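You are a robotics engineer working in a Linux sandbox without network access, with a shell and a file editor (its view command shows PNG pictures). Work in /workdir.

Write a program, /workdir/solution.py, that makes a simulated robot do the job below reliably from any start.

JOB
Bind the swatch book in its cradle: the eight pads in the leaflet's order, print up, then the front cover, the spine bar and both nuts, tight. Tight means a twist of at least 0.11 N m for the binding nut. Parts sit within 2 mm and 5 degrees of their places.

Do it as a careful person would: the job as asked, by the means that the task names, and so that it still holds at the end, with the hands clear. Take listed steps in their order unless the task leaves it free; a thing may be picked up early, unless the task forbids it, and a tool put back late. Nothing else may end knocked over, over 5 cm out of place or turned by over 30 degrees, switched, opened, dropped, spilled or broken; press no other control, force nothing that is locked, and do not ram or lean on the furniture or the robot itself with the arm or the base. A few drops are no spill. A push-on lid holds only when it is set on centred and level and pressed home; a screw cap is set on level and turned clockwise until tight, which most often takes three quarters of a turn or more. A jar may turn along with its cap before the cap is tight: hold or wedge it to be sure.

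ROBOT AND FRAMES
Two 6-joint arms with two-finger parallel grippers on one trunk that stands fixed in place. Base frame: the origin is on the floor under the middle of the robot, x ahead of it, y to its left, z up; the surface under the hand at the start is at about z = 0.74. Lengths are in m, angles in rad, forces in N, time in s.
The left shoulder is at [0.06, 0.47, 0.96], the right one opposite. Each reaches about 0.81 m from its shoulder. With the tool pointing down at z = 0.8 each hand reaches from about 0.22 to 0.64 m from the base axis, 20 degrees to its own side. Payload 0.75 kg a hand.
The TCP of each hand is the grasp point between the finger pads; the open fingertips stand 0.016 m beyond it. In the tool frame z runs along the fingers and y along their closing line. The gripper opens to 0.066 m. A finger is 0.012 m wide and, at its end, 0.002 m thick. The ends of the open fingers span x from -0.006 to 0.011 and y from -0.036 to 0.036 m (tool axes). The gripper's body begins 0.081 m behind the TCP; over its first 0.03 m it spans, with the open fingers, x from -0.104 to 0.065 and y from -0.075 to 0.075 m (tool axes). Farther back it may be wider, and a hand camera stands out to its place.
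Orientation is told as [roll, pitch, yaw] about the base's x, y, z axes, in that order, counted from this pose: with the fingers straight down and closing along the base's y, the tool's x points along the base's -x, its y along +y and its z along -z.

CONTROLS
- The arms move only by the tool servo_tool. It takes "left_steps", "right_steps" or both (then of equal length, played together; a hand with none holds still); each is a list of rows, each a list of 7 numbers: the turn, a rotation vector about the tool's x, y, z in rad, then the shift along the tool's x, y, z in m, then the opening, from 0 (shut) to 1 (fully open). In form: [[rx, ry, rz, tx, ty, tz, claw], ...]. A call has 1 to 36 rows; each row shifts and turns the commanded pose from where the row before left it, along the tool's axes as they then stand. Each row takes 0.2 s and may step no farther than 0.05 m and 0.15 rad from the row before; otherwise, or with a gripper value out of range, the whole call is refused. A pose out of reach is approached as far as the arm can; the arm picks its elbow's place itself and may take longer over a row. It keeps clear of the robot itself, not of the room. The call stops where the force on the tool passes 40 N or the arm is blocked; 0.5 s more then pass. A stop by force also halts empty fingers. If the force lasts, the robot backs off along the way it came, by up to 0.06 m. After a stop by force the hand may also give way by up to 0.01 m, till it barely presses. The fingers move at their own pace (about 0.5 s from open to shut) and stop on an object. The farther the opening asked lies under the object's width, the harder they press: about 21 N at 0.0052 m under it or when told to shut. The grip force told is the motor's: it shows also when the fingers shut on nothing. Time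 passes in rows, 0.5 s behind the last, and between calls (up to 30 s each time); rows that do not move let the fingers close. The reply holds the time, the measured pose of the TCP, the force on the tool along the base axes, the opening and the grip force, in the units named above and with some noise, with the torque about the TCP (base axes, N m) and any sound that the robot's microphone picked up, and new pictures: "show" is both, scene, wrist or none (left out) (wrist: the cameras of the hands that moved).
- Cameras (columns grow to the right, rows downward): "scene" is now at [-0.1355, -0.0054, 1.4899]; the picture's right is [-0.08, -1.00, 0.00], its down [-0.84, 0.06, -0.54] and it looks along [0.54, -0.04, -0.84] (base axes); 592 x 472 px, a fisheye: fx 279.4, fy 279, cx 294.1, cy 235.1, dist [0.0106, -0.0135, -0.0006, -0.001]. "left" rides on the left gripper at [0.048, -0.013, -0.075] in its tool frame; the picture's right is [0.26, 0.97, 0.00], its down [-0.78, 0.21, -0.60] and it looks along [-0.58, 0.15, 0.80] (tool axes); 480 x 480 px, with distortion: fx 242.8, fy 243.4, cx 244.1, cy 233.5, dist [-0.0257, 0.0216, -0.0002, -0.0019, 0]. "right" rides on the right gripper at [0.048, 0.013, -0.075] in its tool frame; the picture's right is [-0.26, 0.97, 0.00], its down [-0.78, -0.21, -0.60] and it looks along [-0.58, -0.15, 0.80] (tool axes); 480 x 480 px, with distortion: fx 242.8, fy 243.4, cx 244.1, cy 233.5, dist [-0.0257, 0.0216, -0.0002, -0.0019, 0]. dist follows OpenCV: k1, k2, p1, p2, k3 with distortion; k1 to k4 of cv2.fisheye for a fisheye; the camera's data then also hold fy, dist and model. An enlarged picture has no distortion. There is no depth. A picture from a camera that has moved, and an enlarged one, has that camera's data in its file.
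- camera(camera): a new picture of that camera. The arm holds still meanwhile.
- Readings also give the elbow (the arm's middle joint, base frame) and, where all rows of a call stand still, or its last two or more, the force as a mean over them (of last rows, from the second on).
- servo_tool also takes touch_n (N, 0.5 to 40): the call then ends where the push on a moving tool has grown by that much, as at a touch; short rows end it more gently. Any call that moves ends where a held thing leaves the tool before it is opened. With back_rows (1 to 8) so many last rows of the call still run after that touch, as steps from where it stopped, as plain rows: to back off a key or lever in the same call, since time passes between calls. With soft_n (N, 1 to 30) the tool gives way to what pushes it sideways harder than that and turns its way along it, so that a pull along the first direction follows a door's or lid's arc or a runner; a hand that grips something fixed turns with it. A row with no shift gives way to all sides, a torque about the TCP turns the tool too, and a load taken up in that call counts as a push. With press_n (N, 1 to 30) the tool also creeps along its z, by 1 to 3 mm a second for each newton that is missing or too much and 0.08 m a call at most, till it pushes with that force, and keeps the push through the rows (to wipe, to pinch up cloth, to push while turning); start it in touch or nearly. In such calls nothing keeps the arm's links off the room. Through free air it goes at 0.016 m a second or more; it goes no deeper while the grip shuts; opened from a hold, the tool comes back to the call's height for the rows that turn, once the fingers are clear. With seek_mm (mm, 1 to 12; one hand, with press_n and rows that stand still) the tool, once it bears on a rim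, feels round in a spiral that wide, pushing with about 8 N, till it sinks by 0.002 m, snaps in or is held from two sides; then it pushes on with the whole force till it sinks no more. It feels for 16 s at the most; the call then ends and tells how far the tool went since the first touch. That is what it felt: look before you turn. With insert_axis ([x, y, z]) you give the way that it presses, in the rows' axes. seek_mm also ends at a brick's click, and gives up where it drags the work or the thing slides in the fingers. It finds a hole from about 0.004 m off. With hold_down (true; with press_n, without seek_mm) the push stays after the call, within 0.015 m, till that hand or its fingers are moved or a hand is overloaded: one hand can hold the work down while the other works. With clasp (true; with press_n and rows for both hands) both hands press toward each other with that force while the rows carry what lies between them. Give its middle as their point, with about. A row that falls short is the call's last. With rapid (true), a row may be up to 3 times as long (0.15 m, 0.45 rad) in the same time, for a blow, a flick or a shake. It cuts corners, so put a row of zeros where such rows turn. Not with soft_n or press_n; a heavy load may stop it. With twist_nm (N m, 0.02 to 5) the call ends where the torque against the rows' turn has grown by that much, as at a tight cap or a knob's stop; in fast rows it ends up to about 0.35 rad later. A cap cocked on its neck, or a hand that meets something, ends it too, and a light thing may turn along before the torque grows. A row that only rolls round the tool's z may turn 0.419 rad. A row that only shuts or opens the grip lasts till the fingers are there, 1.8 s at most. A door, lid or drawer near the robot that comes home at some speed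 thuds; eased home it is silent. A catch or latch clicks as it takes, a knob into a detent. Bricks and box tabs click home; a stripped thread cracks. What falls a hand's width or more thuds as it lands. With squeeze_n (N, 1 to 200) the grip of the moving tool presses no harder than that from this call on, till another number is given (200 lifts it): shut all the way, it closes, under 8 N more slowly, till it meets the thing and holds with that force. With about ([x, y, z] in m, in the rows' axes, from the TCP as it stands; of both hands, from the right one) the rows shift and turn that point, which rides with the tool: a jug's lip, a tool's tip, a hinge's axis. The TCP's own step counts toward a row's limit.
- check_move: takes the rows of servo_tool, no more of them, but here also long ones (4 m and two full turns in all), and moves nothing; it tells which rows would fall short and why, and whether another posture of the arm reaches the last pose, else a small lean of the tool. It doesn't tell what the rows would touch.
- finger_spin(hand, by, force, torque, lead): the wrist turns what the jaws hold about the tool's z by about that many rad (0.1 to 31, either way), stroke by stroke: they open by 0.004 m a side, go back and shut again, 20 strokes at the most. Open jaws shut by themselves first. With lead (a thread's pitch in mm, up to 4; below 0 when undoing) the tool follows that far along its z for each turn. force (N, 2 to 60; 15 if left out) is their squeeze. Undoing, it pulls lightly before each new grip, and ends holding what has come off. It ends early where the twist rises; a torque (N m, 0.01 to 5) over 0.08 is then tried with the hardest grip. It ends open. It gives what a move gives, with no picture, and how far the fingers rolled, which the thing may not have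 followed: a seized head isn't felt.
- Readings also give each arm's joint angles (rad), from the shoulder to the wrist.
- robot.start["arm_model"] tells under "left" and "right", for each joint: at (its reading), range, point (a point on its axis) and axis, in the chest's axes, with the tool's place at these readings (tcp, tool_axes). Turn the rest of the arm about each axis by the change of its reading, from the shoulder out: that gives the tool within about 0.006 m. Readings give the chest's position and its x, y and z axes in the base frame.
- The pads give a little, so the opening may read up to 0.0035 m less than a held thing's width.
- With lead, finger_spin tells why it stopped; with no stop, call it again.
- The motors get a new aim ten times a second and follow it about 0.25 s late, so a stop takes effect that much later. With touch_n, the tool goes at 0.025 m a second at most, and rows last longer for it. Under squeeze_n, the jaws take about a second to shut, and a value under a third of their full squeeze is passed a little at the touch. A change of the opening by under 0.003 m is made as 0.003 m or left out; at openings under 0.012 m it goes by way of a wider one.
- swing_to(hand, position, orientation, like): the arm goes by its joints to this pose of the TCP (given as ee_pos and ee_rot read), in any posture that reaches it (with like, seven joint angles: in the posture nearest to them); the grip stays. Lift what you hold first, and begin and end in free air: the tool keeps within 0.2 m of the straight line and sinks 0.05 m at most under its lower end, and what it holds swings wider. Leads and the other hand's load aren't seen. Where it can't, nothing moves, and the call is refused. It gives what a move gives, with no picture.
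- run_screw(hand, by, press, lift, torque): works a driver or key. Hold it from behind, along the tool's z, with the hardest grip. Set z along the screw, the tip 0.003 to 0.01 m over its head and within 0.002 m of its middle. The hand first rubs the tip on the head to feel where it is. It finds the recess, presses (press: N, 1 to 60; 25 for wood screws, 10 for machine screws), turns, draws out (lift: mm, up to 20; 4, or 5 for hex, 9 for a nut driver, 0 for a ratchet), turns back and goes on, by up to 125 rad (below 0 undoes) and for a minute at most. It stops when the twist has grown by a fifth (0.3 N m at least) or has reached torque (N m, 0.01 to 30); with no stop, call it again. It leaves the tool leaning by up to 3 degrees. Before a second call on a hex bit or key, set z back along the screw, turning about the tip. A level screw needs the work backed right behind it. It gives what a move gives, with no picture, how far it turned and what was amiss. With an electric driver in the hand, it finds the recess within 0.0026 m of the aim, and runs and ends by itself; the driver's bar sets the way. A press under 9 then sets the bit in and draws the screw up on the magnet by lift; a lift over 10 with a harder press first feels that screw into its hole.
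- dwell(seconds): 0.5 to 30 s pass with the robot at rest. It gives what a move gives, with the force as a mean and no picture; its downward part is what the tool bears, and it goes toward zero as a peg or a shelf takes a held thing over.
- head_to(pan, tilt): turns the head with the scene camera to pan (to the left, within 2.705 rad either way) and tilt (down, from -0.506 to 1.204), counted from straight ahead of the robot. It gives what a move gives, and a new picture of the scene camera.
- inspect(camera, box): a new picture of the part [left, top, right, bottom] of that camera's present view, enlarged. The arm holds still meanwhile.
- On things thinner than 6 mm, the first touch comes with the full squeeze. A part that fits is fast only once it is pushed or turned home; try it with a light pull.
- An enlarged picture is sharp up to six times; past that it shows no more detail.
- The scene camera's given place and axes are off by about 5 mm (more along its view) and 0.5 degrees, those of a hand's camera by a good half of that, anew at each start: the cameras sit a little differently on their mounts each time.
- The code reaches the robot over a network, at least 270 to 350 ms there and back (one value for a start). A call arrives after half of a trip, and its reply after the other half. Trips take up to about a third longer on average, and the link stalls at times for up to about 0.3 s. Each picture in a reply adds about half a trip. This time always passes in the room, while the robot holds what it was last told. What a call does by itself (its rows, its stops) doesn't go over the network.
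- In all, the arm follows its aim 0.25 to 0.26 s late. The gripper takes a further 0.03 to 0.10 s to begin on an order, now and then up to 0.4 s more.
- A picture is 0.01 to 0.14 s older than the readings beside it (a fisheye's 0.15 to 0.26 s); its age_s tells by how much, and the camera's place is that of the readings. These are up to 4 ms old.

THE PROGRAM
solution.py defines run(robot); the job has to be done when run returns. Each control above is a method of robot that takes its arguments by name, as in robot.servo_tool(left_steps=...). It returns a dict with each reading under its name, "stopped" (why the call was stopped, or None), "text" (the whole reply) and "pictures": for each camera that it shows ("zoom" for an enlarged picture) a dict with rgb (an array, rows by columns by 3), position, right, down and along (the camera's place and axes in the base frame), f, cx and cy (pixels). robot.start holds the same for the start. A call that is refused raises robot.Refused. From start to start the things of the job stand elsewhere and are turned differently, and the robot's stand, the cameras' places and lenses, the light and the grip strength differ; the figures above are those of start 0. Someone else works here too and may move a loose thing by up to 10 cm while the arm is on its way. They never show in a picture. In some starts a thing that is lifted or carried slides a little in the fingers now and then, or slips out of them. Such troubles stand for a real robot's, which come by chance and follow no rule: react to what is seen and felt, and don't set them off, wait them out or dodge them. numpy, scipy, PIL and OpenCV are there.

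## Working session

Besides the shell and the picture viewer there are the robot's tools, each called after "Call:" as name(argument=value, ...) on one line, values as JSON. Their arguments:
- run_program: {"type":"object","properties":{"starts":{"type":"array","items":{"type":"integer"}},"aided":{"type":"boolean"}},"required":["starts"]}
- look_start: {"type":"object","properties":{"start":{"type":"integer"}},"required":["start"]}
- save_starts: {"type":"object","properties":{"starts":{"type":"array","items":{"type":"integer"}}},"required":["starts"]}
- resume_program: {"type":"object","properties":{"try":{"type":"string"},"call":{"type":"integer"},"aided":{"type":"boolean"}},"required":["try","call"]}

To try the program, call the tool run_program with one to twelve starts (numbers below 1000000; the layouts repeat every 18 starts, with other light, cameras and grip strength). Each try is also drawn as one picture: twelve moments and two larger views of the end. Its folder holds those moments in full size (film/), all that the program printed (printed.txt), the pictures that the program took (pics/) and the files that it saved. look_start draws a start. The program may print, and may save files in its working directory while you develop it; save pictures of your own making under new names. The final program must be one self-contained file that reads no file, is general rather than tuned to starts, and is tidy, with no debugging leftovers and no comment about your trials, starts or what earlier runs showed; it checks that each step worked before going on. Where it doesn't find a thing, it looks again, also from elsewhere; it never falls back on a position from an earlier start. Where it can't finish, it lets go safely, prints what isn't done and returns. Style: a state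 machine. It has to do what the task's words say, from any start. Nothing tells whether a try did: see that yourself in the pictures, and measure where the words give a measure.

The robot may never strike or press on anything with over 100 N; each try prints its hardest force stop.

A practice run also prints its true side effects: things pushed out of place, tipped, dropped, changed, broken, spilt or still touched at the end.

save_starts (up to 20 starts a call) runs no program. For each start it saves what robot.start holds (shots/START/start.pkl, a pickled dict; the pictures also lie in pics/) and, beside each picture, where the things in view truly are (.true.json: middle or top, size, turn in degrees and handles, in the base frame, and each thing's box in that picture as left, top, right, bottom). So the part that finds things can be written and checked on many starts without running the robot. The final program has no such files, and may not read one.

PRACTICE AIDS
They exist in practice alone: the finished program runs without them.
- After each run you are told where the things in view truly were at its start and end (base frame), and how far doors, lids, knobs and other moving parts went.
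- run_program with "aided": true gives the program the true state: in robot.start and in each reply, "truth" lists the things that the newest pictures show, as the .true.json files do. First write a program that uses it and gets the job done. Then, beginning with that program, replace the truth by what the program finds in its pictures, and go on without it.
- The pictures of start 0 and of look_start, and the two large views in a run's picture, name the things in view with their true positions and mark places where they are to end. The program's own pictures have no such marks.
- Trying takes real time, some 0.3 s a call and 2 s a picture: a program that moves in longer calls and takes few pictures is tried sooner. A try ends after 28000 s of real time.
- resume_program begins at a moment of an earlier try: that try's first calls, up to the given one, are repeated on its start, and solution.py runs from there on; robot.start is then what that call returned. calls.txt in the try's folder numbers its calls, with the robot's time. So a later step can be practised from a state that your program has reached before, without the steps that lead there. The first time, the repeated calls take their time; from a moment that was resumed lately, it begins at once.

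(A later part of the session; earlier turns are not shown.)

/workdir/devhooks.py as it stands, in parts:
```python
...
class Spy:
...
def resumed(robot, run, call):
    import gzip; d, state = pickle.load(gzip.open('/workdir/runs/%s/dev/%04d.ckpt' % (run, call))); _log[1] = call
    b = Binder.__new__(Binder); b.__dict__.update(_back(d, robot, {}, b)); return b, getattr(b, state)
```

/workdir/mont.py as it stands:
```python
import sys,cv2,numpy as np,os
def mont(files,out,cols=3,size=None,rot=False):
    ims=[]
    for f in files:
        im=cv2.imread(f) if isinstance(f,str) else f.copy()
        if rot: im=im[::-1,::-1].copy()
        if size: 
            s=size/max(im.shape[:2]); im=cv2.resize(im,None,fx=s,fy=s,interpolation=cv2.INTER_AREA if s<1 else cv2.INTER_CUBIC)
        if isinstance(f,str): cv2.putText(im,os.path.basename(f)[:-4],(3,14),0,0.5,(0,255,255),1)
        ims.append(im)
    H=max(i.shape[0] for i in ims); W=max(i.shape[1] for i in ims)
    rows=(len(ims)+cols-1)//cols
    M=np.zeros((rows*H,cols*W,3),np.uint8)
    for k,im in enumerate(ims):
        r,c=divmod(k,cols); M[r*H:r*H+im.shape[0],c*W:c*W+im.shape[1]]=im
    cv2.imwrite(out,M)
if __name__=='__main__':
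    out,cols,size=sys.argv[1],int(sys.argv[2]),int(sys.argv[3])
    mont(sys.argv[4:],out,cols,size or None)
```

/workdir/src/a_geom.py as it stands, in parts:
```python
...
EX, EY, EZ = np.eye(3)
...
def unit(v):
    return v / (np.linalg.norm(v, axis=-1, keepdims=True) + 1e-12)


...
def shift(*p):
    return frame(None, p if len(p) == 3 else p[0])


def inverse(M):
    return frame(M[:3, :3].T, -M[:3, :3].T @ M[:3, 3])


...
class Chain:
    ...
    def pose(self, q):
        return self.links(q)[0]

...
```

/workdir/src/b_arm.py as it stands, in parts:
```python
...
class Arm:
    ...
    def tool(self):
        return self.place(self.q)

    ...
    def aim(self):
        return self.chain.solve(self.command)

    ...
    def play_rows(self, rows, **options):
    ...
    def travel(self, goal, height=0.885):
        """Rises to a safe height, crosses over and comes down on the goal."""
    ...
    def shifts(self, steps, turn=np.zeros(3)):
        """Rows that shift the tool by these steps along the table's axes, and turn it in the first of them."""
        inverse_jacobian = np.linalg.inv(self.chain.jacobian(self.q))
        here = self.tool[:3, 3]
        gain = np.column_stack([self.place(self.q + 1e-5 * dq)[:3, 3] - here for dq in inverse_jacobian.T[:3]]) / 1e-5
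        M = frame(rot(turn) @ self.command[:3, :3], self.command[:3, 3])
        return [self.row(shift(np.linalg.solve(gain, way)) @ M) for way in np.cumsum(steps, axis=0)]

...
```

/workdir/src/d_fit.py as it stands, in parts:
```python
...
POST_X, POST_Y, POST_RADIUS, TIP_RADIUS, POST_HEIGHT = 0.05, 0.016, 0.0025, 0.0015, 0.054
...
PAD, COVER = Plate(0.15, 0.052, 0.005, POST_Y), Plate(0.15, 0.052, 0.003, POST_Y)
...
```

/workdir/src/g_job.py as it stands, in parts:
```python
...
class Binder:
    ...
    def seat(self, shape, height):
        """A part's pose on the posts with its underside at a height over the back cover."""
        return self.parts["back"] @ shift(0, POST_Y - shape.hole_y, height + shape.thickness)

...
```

```bash
cd /workdir && cat src/g_job.py devhooks.py m0.py dev.py build.sh
```

```text
# ---------------------------------------------------------------- the job

def shape_of(name):
    return {"cover": COVER, "bar": BAR, "back": BACK, "nut": NUT}.get(name, PAD)


class Binder:
    """The state machine. Each state does one step, checks it and returns the next state."""

    def __init__(self, robot):
        self.robot = robot
        self.arms = [Arm(robot, "left"), Arm(robot, "right")]
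        self.head = Head(robot)
        self.parts, self.todo, self.stacked = {}, [], 0.0
        self.top = BACK
        self.arm = self.held = None

    # -- getting ready

    def survey(self):
        for arm in self.arms:
            arm.park()
        self.head.turn()
        order = self.head.read_order()
        if order is None:
            raise Trouble("the leaflet can't be read")
        found = self.head.survey()
        missing = [name for name in order + ["cover", "bar", "back"] if name not in found]
        if missing:
            raise Trouble("not found: " + ", ".join(missing))
        for _ in range(2):
            self.head.level([found[name][0] for name in order])
            found = self.head.find()
        self.parts = {name: poses[0] for name, poses in found.items() if name != "nut"}
        self.todo = order + ["cover", "bar"]
        return self.calibrate

    def sight(self, arm):
        """Finds a hand's camera from the parts in its picture, and refits the arm's errors."""
        view = arm.look()
        guesses = [view.pose, self.head.plan.locate(view, np.repeat([0.012, 0.045], 3) * (0.5 if arm.sightings else 1))[0]]
        best = 0, None, None
        for guess in guesses[::-1]:
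            view.pose = guess
            names = [name for name, M in self.parts.items() if name != "back" and 0.03 < (inverse(view.pose) @ M)[2, 3] < 0.35
                     and view.shows(view.project(apply(M, shape_of(name).face))).mean() > 0.4]
            for reach in (18, 8) if names else ():
                fit = Fit([(view, shape_of(name), lambda x, M=self.parts[name]: inverse(view.pose @ small(x)) @ M) for name in names],
                          np.repeat([0.015, 0.08], 3), reach)
                view.pose = view.pose @ small(fit.x)
            support = [fit.support(k, (RIM,)) for k in range(len(names))]
            if sum(support) > best[0] and np.median(support) > 0.6:
                best = sum(support), view.pose, fit.information
        note("sight", arm.hand, best[0], None if best[1] is None else gap(arm.tool @ arm.mount, best[1]) * 1e3)  #DEV
        if best[1] is not None:
            arm.sightings.append((arm.q.copy(), *best[1:]))
            arm.refit()

    def calibrate(self):
        for arm in self.arms:
            own = sorted((M[:3, 3] for name, M in self.parts.items() if shape_of(name) is PAD), key=lambda p: arm.inward * p[1])[:4]
            near, far = min(own, key=lambda p: p[0]), max(own, key=lambda p: p[0])
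            middle, book = self.parts["bar"][:3, 3], self.parts["back"][:3, 3]
            looks = [((near + far) / 2, 0.13, 0.0, 0.6), (near, 0.1, 0.4, 0.4), (0.3 * near + 0.7 * far, 0.09, -0.6, 0.7),
                     (middle - [0.02, 0.04 * arm.inward, 0], 0.1, 0.0, 0.65), ((book + middle) / 2 - 0.08 * arm.inward * EY, 0.12, -0.5, 0.8),
                     ((near + far) / 2, 0.1, -1.2, 0.6)]
            for point, height, turn, lean in looks:
                arm.travel(frame(leaning(arm.inward * (np.pi / 2 + turn), lean), point + height * EZ))
                if not arm.sightings and not arm.measure_mount():
                    raise Trouble(f"the {arm.hand} camera doesn't show the fingers")
                self.sight(arm)
            if len(arm.sightings) < 4:
                raise Trouble(f"the {arm.hand} camera doesn't show the parts")
            note(arm.hand, "errors", arm.errors * 1e3)  #DEV
            arm.park()
        return self.choose

    def seat(self, shape, height):
        """A part's pose on the posts with its underside at a height over the back cover."""
        return self.parts["back"] @ shift(0, POST_Y - shape.hole_y, height + shape.thickness)

    def see_book(self, arm):
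        """Finds the posts and the topmost part as this arm sees them; True if both are there."""
        view, book = arm.look(), self.parts["back"]
        eye, lying = inverse(view.pose), inverse(book) @ self.seat(self.top, self.stacked - self.top.thickness)
        loose = 1e-5 if self.top is BACK else 0.0006
        fit = Fit([(view, self.top, lambda x: eye @ book @ small(x[:6]) @ lying @ flat(x[6], x[7], 0, x[8])),
                   (view, Posts(self.stacked), lambda x: eye @ book @ small(x[:6]))],
                  np.array([0.003, 0.003, 0.002, 0.005, 0.005, 0.015, loose, loose, 15 * loose]), 12)
        M = book @ small(fit.x[:6])
        note("book", arm.hand, fit.x * 1e3, fit.support(0, (RIM,)), fit.support(1, (POST,)), fit.support(1, (TIP,)))  #DEV
        snap("book", view, (self.top, M @ lying @ flat(*fit.x[6:8], 0, fit.x[8])), (Posts(self.stacked), M))  #DEV
        if fit.support(0, (RIM,)) < 0.65 or fit.support(1, (POST, TIP)) < 0.4:
            return False
        tips = shift(0, POST_Y, POST_HEIGHT)
        self.parts["back"] = levelled(M @ tips) @ inverse(tips)
        return True

    # -- plates

    def choose(self):
        if not self.todo:
            return None
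        name = self.todo[0]
        shape, M = shape_of(name), self.parts[name]
        plans = [(*best_grasp(arm, shape, [M, self.seat(shape, self.stacked + 0.005), self.seat(shape, POST_HEIGHT)],
                              lambda offset: M[2, 3] - shape.thickness - REST_Z), arm) for arm in self.arms]
        cost, self.grasp, arm = min(plans, key=lambda p: p[0])
        if self.grasp is None:
            raise Trouble(f"{name} is out of reach")
        if arm is not self.arm:
            if self.arm:
                self.arm.park()
            self.arm, arm.claw = arm, 1.0
            arm.travel(shift(0, -0.015 * arm.inward, 0) @ self.seat(shape, POST_HEIGHT + 0.025) @ self.grasp, 0.86)
            if not self.see_book(arm):
                raise Trouble("the book isn't where it was")
        return self.pick

    def see(self, arm, shape, M, spread, reach, tag):
        """A part's pose by one hand's picture, or None."""
        view = arm.look()
        N, fit = fit_part([view], shape, M, np.array(spread), reach)
        note(tag, gap(M, N) * 1e3, fit.support(0, (RIM,)), fit.support(0, (HOLE,))); snap(tag, view, (shape, N))  #DEV
        return N if fit.support(0, (RIM,)) > 0.65 else None

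    def pick(self):
        arm, name = self.arm, self.todo[0]
        shape, M = shape_of(name), self.parts[name]
        arm.claw = min(1.0, (shape.width + 0.016) / arm.FULL_WIDTH)
        arm.travel(shift(0, 0, 0.025) @ M @ self.grasp)
        M = self.see(arm, shape, M, [0.005, 0.005, 0.002, 0.015, 0.015, 0.04], 16, "above")
        if M is None:
            raise Trouble(f"{name} isn't where it was")
        toe, goal = shift(Fingers.TOE), levelled(M) @ self.grasp @ shift(Fingers.TOE)
        arm.hover(shift(0, 0, 0.009) @ goal, toe, np.array([0.0015, 0.0015, 0.004, 0.025, 0.025, 0.02]))
        M = self.see(arm, shape, levelled(M), [0.003, 0.003, 0.002, 0.015, 0.015, 0.02], 8, "down")
        if M is None:
            raise Trouble(f"{name} isn't where it was")
        arm.sink(toe, (levelled(M) @ self.grasp @ toe)[2, 3])
        note("at grasp", gap(M @ self.grasp, arm.tool) * 1e3)  #DEV
        self.held = inverse(arm.tool) @ M
        arm.fingers(0.0, 6, squeeze_n=14)
        note("width", arm.width, arm.grip)  #DEV
        if abs(arm.width - shape.width) > 0.005:
            raise Trouble(f"{name} isn't in the fingers")
        arm.rise(0.035)
        self.see_held(shape, 16)
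        return self.thread

    def see_held(self, shape, reach=8):
        arm = self.arm
        M = self.see(arm, shape, arm.tool @ self.held, [0.003, 0.003, 0.003, 0.05, 0.05, 0.03], reach, "held")
        if M is None:
            raise Trouble("the part has left the fingers")
        self.held = inverse(arm.tool) @ M

    def thread(self):
        arm, shape = self.arm, shape_of(self.todo[0])
        holes, floor = shift(0, shape.hole_y, -shape.thickness), self.parts["back"][2, 3]
        arm.travel(self.seat(shape, POST_HEIGHT + 0.014) @ inverse(self.held), 0.87)
        self.see_held(shape)
        note("goal", (self.seat(shape, POST_HEIGHT + 0.003) @ holes)[:3, 3] * 1e3)  #DEV
        arm.hover(self.seat(shape, POST_HEIGHT + 0.003) @ holes, self.held @ holes, np.array([0.0005, 0.0005, 0.002, 0.025, 0.025, 0.007]))
        snap("hover", arm.look(), (shape, arm.tool @ self.held), (Posts(0.05), self.parts["back"]))  #DEV
        if not arm.sink(self.held @ holes, floor + POST_HEIGHT - 0.006, 0.004):
            raise Trouble("the part doesn't go on the posts")
        self.see_held(shape)
        toes = apply(inverse(self.held), [Fingers(arm.width).corners(Fingers.TOE, side) for side in (1, -1)])
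        low = max(self.stacked, 0.004) + max(0.0, -shape.thickness - toes[:, 2].min()) + 0.001
        arm.sink(self.held @ holes, floor + low)
        arm.fingers(min(1.0, (shape.width + 0.012) / arm.FULL_WIDTH))
        arm.rise(floor + POST_HEIGHT + 0.035 - arm.tool[2, 3])
        self.stacked, self.top = self.stacked + shape.thickness, shape
        if not self.see_book(arm):
            raise Trouble("the part doesn't lie on the book")
        del self.parts[self.todo.pop(0)]
        return self.choose

    def run(self, state=None):
        state = state or self.survey
        while state:
            checkpoint(self, state)  #DEV
            state = state()


import pickle, os, time as _time
np.set_printoptions(precision=2, suppress=True, linewidth=200)
_log = [None, 0, 0]
def note(*a):
    if _log[0] is None: _log[0] = open('log.txt', 'w')
    print('%4d' % _log[1], *[('%.4g' % x if isinstance(x, (float, np.floating)) else x) for x in a], file=_log[0], flush=True)
def keep(tag, rgb):
    os.makedirs('dev', exist_ok=True); _log[2] += 1
    cv2.imwrite('dev/%04d_%03d_%s.jpg' % (_log[1], _log[2] % 1000, tag), np.clip(rgb, 0, 255).astype(np.uint8)[..., ::-1], [cv2.IMWRITE_JPEG_QUALITY, 93])
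def snap(tag, view, *items):
    im = cv2.resize(view.rgb, None, fx=2, fy=2, interpolation=cv2.INTER_CUBIC)
    for shape, W in items:
        M = inverse(view.pose) @ W; P, _, _, k = shape.edges(inverse(M)[:3, 3]); X = apply(M, P)
        for p, kk, z in zip(view.pixels(X), k, X[:, 2]):
            if z > 0.02 and np.abs(p).max() < 2000: cv2.circle(im, tuple(int(v) for v in np.round(((p + .5) * 2 - .5) * 8)), 7, [(0, 255, 0), (0, 128, 255), (255, 0, 0), (255, 0, 255), (0, 255, 255)][kk], -1, cv2.LINE_AA, 3)
    keep(tag, im)
class Spy:
    def __init__(s, robot): s.__dict__['r'] = robot
    def __getattr__(s, n):
        a = getattr(s.r, n)
        if n in ('start', 'Refused'): return a
        def f(**k):
            _log[1] += 1
            r = a(**k); s.__dict__['last'] = r
            if r.get('stopped'): note('STOPPED', n, r['stopped'])
            if 'truth' in r: s.__dict__['truth'] = r['truth']
            for line in r.get('text', '').splitlines():
                if 'sound' in line.lower() or 'hear' in line.lower(): note('SOUND', line)
            return r
        return f
import io
class _P(pickle.Pickler):
    def persistent_id(s, o):
        if isinstance(o, Spy): return 'robot'
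        if isinstance(o, type) and o.__module__ == Arm.__module__: return 'g:' + o.__name__
        for n in ('PAD', 'COVER', 'BAR', 'BACK', 'NUT'):
            if o is globals()[n]: return 'g:' + n
def _plain(o):
    if isinstance(o, Spy): return ('#robot',)
    for n in ('PAD', 'COVER', 'BAR', 'BACK', 'NUT'):
        if o is globals()[n]: return ('#global', n)
    if isinstance(o, dict): return {k: _plain(v) for k, v in o.items()}
    if isinstance(o, list): return [_plain(v) for v in o]
    if type(o).__name__ in ('Arm', 'Chain', 'Head', 'View', 'Plan'): return ('#obj', type(o).__name__, id(o), {k: _plain(v) for k, v in vars(o).items() if k not in ('image', 'views', 'plan') or type(o).__name__ == 'Plan'})
    if callable(o): return ('#state', o.__name__)
    return o
def _back(o, robot, memo, binder):
    if isinstance(o, dict): return {k: _back(v, robot, memo, binder) for k, v in o.items()}
    if isinstance(o, list): return [_back(v, robot, memo, binder) for v in o]
    if isinstance(o, tuple) and o and isinstance(o[0], str):
        if o[0] == '#robot': return robot
        if o[0] == '#global': return globals()[o[1]]
        if o[0] == '#state': return getattr(binder, o[1])
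        if o[0] == '#obj':
            if o[2] not in memo:
                c = globals()[o[1]]; memo[o[2]] = c.__new__(c); memo[o[2]].__dict__.update(_back(o[3], robot, memo, binder))
            return memo[o[2]]
    return o
def checkpoint(b, state):
    note('==', state.__name__, b.todo[:1], 't=%.0f' % getattr(b.robot, 'last', {}).get('time', 0) if 'last' in vars(b.robot) else '')
    os.makedirs('dev', exist_ok=True); d = _plain(vars(b))
    if isinstance(d['head'][3].get('whole'), tuple): d['head'][3]['whole'][3]['rgb'] = np.zeros(b.head.whole.rgb.shape, bool)[..., :1]
    import gzip; pickle.dump((d, state.__name__), gzip.open('dev/%04d.ckpt' % _log[1], 'wb'))
def resumed(robot, run, call):
    import gzip; d, state = pickle.load(gzip.open('/workdir/runs/%s/dev/%04d.ckpt' % (run, call))); _log[1] = call
    b = Binder.__new__(Binder); b.__dict__.update(_back(d, robot, {}, b)); return b, getattr(b, state)

def run(robot):
    robot=Spy(robot)
    try: Binder(robot).run()
    except Trouble as e: note('TROUBLE',e); print('TROUBLE',e)
import glob,pickle,time,sys,json
exec(''.join(open(f).read() for f in sorted(glob.glob('/workdir/src/*.py'))))
from mont import mont
np.set_printoptions(precision=2,suppress=True,linewidth=200)
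def note(*a): pass
def keep(*a): pass
def snap(*a): pass
def mkview(d):
    v=View.__new__(View); v.__dict__.update(d); return v
RUNS=['runs/011_start9']+['runs/012_start%d'%s for s in (2,6,11,16,5)]
def draw(view,items,scale=1):
    im=cv2.resize(view.rgb[...,::-1].copy(),None,fx=scale,fy=scale,interpolation=cv2.INTER_CUBIC)
    for shape,M in items:
        P,_,_,k=shape.edges(inverse(M)[:3,3]); X=apply(M,P)
        for p,kk,z in zip(view.pixels(X),k,X[:,2]):
            if z>0.02 and np.abs(p).max()<2000: cv2.circle(im,tuple(int(v) for v in np.round(((p+.5)*scale-.5)*8)),6,[(0,255,0),(255,128,0),(0,0,255),(255,0,255)][kk],-1,cv2.LINE_AA,3)
    return im
cat src/*.py devhooks.py $1 > solution.py
```

```bash
cd /workdir && cat runs/022_start9/log.txt | tail -50; ls runs/022_start9/dev; cat runs/022_start9/calls.txt | tail -30
```

```text
   0 == survey [] 
   7 == calibrate ['purple'] t=0
  13 sight left 4.851 [  2.28  -3.6    1.79 -28.05  19.75  35.22]
  15 sight left 2 [ 0.49  0.57  1.06  5.98 -0.42  1.33]
  17 sight left 4 [ 2.12  0.28  0.52  3.88 -3.2   2.37]
  19 sight left 3.863 [ 1.37 -0.76 -1.24  0.57  1.83 -1.37]
  21 sight left 5.908 [-0.95 -0.75 -0.87 -2.11  7.65  0.57]
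  24 sight left 4 [-0.52  0.18  0.78 -4.11 -3.97 -3.12]
  24 left errors [-7.77 -7.23  1.01 18.05 34.8   0.78  4.67 -1.22  0.75  1.38  8.19 -0.86 -0.34 -0.17  0.29  0.19 -3.05  0.02]
  33 sight right 4.946 [  6.16   8.88  -6.91  43.07 -62.62  61.79]
  35 sight right 2 [-0.31  1.95  2.07  7.11 -5.37 -5.62]
  37 sight right 3.966 [-0.76 -0.66  0.99 -6.63 -1.07 -1.95]
  39 sight right 3.745 [-0.84 -0.32  0.61  5.99 -3.45  3.46]
  41 sight right 5.915 [-0.14  1.13 -1.15  7.89 -4.29 -2.13]
  45 sight right 4.976 [ 0.01  0.11 -0.09 -1.79  4.99  2.84]
  45 right errors [-19.56 -10.08  12.6   61.44  15.24  27.1    0.53  -2.53   2.29  -4.55   3.9   -2.08  -0.1   -0.17  -0.31  -1.1    1.75   0.69]
  48 == choose ['purple'] t=165
  48 grasp left inf None
  48 grasp right 0.3282 (0.03, 35, 0)
  50 book right [-0.23 -0.63  0.01 -1.31 -5.11 -4.75  0.   -0.    0.  ] 0.9659 0.9 1
  50 == pick ['purple'] t=0
  52 above [ 0.16 -0.32  0.11  2.48 -3.66 -1.13] 1 1
  53   hover [ 0.31 -2.77 -0.5  -7.31  8.25 -7.89]
  54   hover [-1.28  1.83  0.65 -6.93  9.19 -2.66]
  55   hover [ 0.66 -0.13  0.34 -6.75  7.28 -2.51]
  56 down [ 0.05  0.46 -0.01  0.87 -4.24 -0.39] 1 1
  57   sink [ 478.45 -246.63  758.63] 0
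  58   sink [ 479.06 -246.51  758.13] 0.6967
  59   sink [ 478.76 -246.4   756.79] 0.5605
  59 at grasp [-0.48 -2.07  0.14 -1.08  9.38 -5.96]
  60 width 0.0512 12.3
  62 held [ -0.16  -1.54   1.32  -4.72   1.54 -18.33] 1 1
  62 == thread ['purple'] t=0
  64 held [ 0.06 -0.    0.03  2.62  1.03  0.07] 0.9861 0.8889
  64 goal [529.76 -11.66 822.15]
  65   hover [-0.91  0.02  1.39  0.55 -0.13  3.5 ]
  66   hover [ 1.22  0.21  2.59  5.44 -9.25  2.31]
  67   hover [ 0.37 -1.29 -1.47  1.9  -2.68 -0.45]
  68   hover [-1.52  1.26 -1.6   1.35 -1.63  2.54]
  69   hover [-0.12 -1.66  0.58  1.12 -0.92  1.67]
  70   hover [ 0.28  1.43 -0.27  1.6   0.    3.49]
  71   hover [ 0.21  0.64  0.24  1.36 -0.64  3.64]
  72   hover [-0.12 -1.11 -0.62  1.   -0.84  1.75]
  74   sink [530.33 -10.17 819.42] 0.6563
  75   sink [531.67 -10.   819.46] 4.462
  76   sink [532.81 -10.05 819.56] 8.355
  76 TROUBLE the part doesn't go on the posts
0000.ckpt
0007.ckpt
0048.ckpt
0050.ckpt
0050_001_book.jpg
0052_002_above.jpg
0056_003_down.jpg
0062.ckpt
0062_004_held.jpg
0064_005_held.jpg
0073_006_hover.jpg
47 162.8 s servo_tool
48 164.7 s servo_tool
49 170.4 s servo_tool
50 170.8 s camera
51 175.3 s servo_tool
52 175.7 s camera
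53 179.8 s servo_tool
54 183.7 s servo_tool
55 187.6 s servo_tool
56 187.9 s camera
57 189.5 s servo_tool
58 190.5 s servo_tool
59 191.6 s servo_tool
60 194.5 s servo_tool
61 196.6 s servo_tool
62 197.0 s camera
63 201.2 s servo_tool
64 201.6 s camera
65 205.7 s servo_tool
66 209.5 s servo_tool
67 213.4 s servo_tool
68 217.3 s servo_tool
69 221.2 s servo_tool
70 225.1 s servo_tool
71 228.9 s servo_tool
72 232.8 s servo_tool
73 233.2 s camera
74 234.4 s servo_tool
75 235.5 s servo_tool
76 236.7 s servo_tool
```

View /workdir/runs/022_start9/dev/0073_006_hover.jpg

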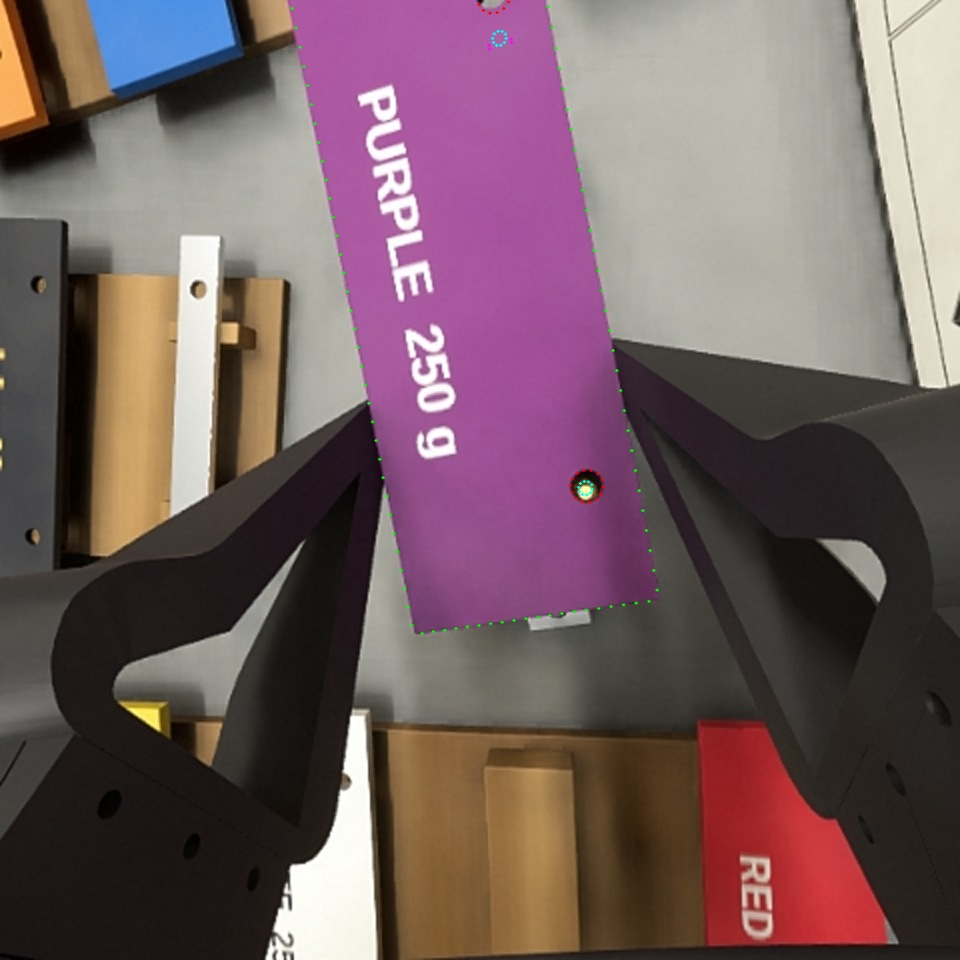

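View /workdir/runs/022_start9/dev/0050_001_book.jpg

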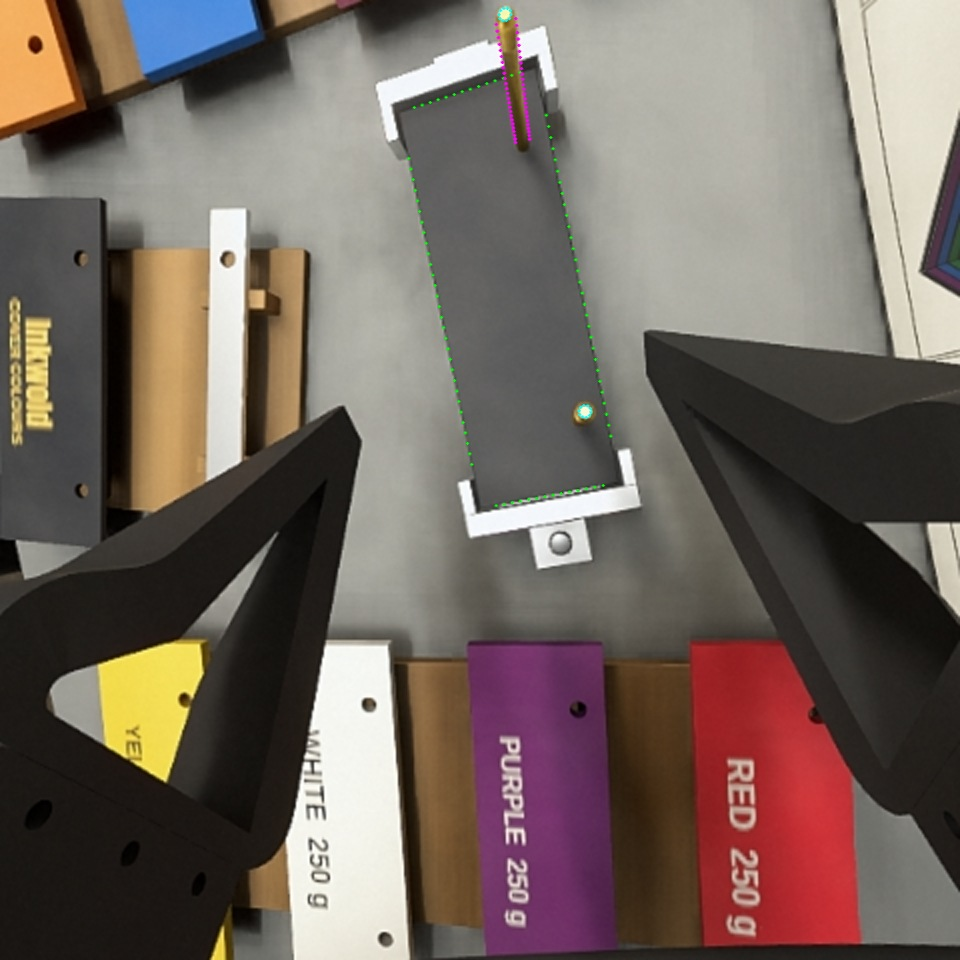

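```bash
cd /workdir && cat > e13.py <<'EOF'

def run(robot):
    robot=Spy(robot)
    b,state=resumed(robot,'022_start9',62)
    arm=b.arm; shape=PAD
    holes=shift(0, shape.hole_y, -shape.thickness)
    arm.travel(b.seat(shape, POST_HEIGHT + 0.022) @ inverse(b.held), 0.87)
    rad=unit((arm.tool[:3,3]-arm.chain.shoulder)*[1,1,0]); tan=np.cross(EZ,rad)
    rng=np.random.default_rng(1)
    mm=1e-3; Z=0*EZ
    variants={
     'plain':lambda c:[14*mm*EZ+c,14*mm*EZ]+[-4*mm*EZ]*7,
     'loop':lambda c:[10*mm*EZ]*2+[4*mm*EZ+2*mm*tan+c/2]*2+[-2.5*mm*tan]*2+[Z,mm*tan]+[-4*mm*EZ]*7,
     'edge':lambda c:[14*mm*EZ+c+4*mm*tan,14*mm*EZ+4*mm*tan]+[-4*mm*EZ-2*mm*tan]*4+[-4*mm*EZ]*3,
     'slant':lambda c:[14*mm*EZ+c+7*mm*tan,14*mm*EZ+7*mm*tan]+[-4*mm*EZ-2*mm*tan]*7,
     'slow':lambda c:[14*mm*EZ+c+4*mm*tan,14*mm*EZ+4*mm*tan]+[-4*mm*EZ-2*mm*tan]*4+[-1.5*mm*EZ]*8,
     'fast':lambda c:[14*mm*EZ+c+4*mm*tan,14*mm*EZ+4*mm*tan,Z]+[-14*mm*EZ-4*mm*tan]*2,
    }
    rec=[]
    off=Z
    for name,f in variants.items():
        for k in range(24):
            new=(rng.uniform(-1.5,1.5,3)*[1,1,0]*mm) if k>=8 else Z
            arm.play_rows(arm.shifts(f(new-off))); off=new
            rec.append((name,k,off.copy(),arm.q.copy(),arm.aim.copy(),(arm.tool@b.held@holes).copy(),arm.command.copy(),arm.chain.pose(arm.q)))
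    pickle.dump((rec,rad,tan),open('rec.pkl','wb'))
EOF
sh build.sh e13.py
```

```text
(no output)
```

Call:
resume_program(try="022_start9", call=62)

```text
start 9: the program ran to its end; ended at 621 s after 145 calls; force stops 0; side effects: swatch purple is still touched; swatch purple does not stay where it was left; picture: runs/023_start9/film.png
truly, at the start (base frame, m): purple swatch pad middle [0.49, -0.215, 0.76], turned -98.0 degrees; blue swatch pad middle [0.416, 0.187, 0.76], turned -89.0 degrees; green swatch pad middle [0.584, 0.191, 0.76], turned -89.0 degrees; yellow swatch pad middle [0.324, -0.19, 0.76], turned -98.0 degrees; orange swatch pad middle [0.332, 0.185, 0.76], turned -89.0 degrees; red swatch pad middle [0.573, -0.227, 0.76], turned -98.0 degrees; pink swatch pad middle [0.5, 0.189, 0.76], turned -89.0 degrees; white swatch pad middle [0.407, -0.203, 0.76], turned -98.0 degrees; front cover middle [0.314, 0.007, 0.759], turned -105.0 degrees; spine bar middle [0.397, -0.015, 0.759], turned -105.0 degrees; binding nut middle [0.387, -0.334, 0.746], turned 117.0 degrees; binding nut middle [0.503, -0.373, 0.746], turned 95.0 degrees; cover rest middle [0.353, -0.003, 0.749], turned -105.0 degrees; pad rest middle [0.458, 0.188, 0.749], turned -89.0 degrees; back cover middle [0.518, -0.01, 0.791], turned -90.0 degrees; pad rest middle [0.449, -0.209, 0.749], turned -98.0 degrees
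truly, at the end (base frame, m): purple swatch pad middle [0.516, -0.007, 0.844], turned -89.0 degrees; blue swatch pad middle [0.416, 0.187, 0.76], turned -89.0 degrees; green swatch pad middle [0.584, 0.191, 0.76], turned -89.0 degrees; yellow swatch pad middle [0.324, -0.19, 0.76], turned -98.0 degrees; orange swatch pad middle [0.332, 0.185, 0.76], turned -89.0 degrees; red swatch pad middle [0.573, -0.227, 0.76], turned -98.0 degrees; pink swatch pad middle [0.5, 0.189, 0.76], turned -89.0 degrees; white swatch pad middle [0.407, -0.202, 0.76], turned -98.0 degrees; front cover middle [0.314, 0.007, 0.759], turned -105.0 degrees; spine bar middle [0.397, -0.015, 0.759], turned -105.0 degrees; back cover middle [0.518, -0.01, 0.791], turned -90.0 degrees; pad rest middle [0.449, -0.208, 0.749], turned -98.0 degrees; cover rest middle [0.353, -0.003, 0.749], turned -105.0 degrees; leaflet middle [0.747, 0.016, 0.873], turned -90.0 degrees; pad rest middle [0.458, 0.188, 0.749], turned -89.0 degrees; yellow t-shirt middle [0.508, 0.658, 0.753], its own corners (two of the hem, then the upper outer ends) [[0.302, 0.792, 0.742], [0.441, 0.493, 0.744], [0.535, 0.533, 0.741], [0.646, 0.878, 0.742]], the middle of its top edge [0.636, 0.587, 0.742], 58% lying open
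```

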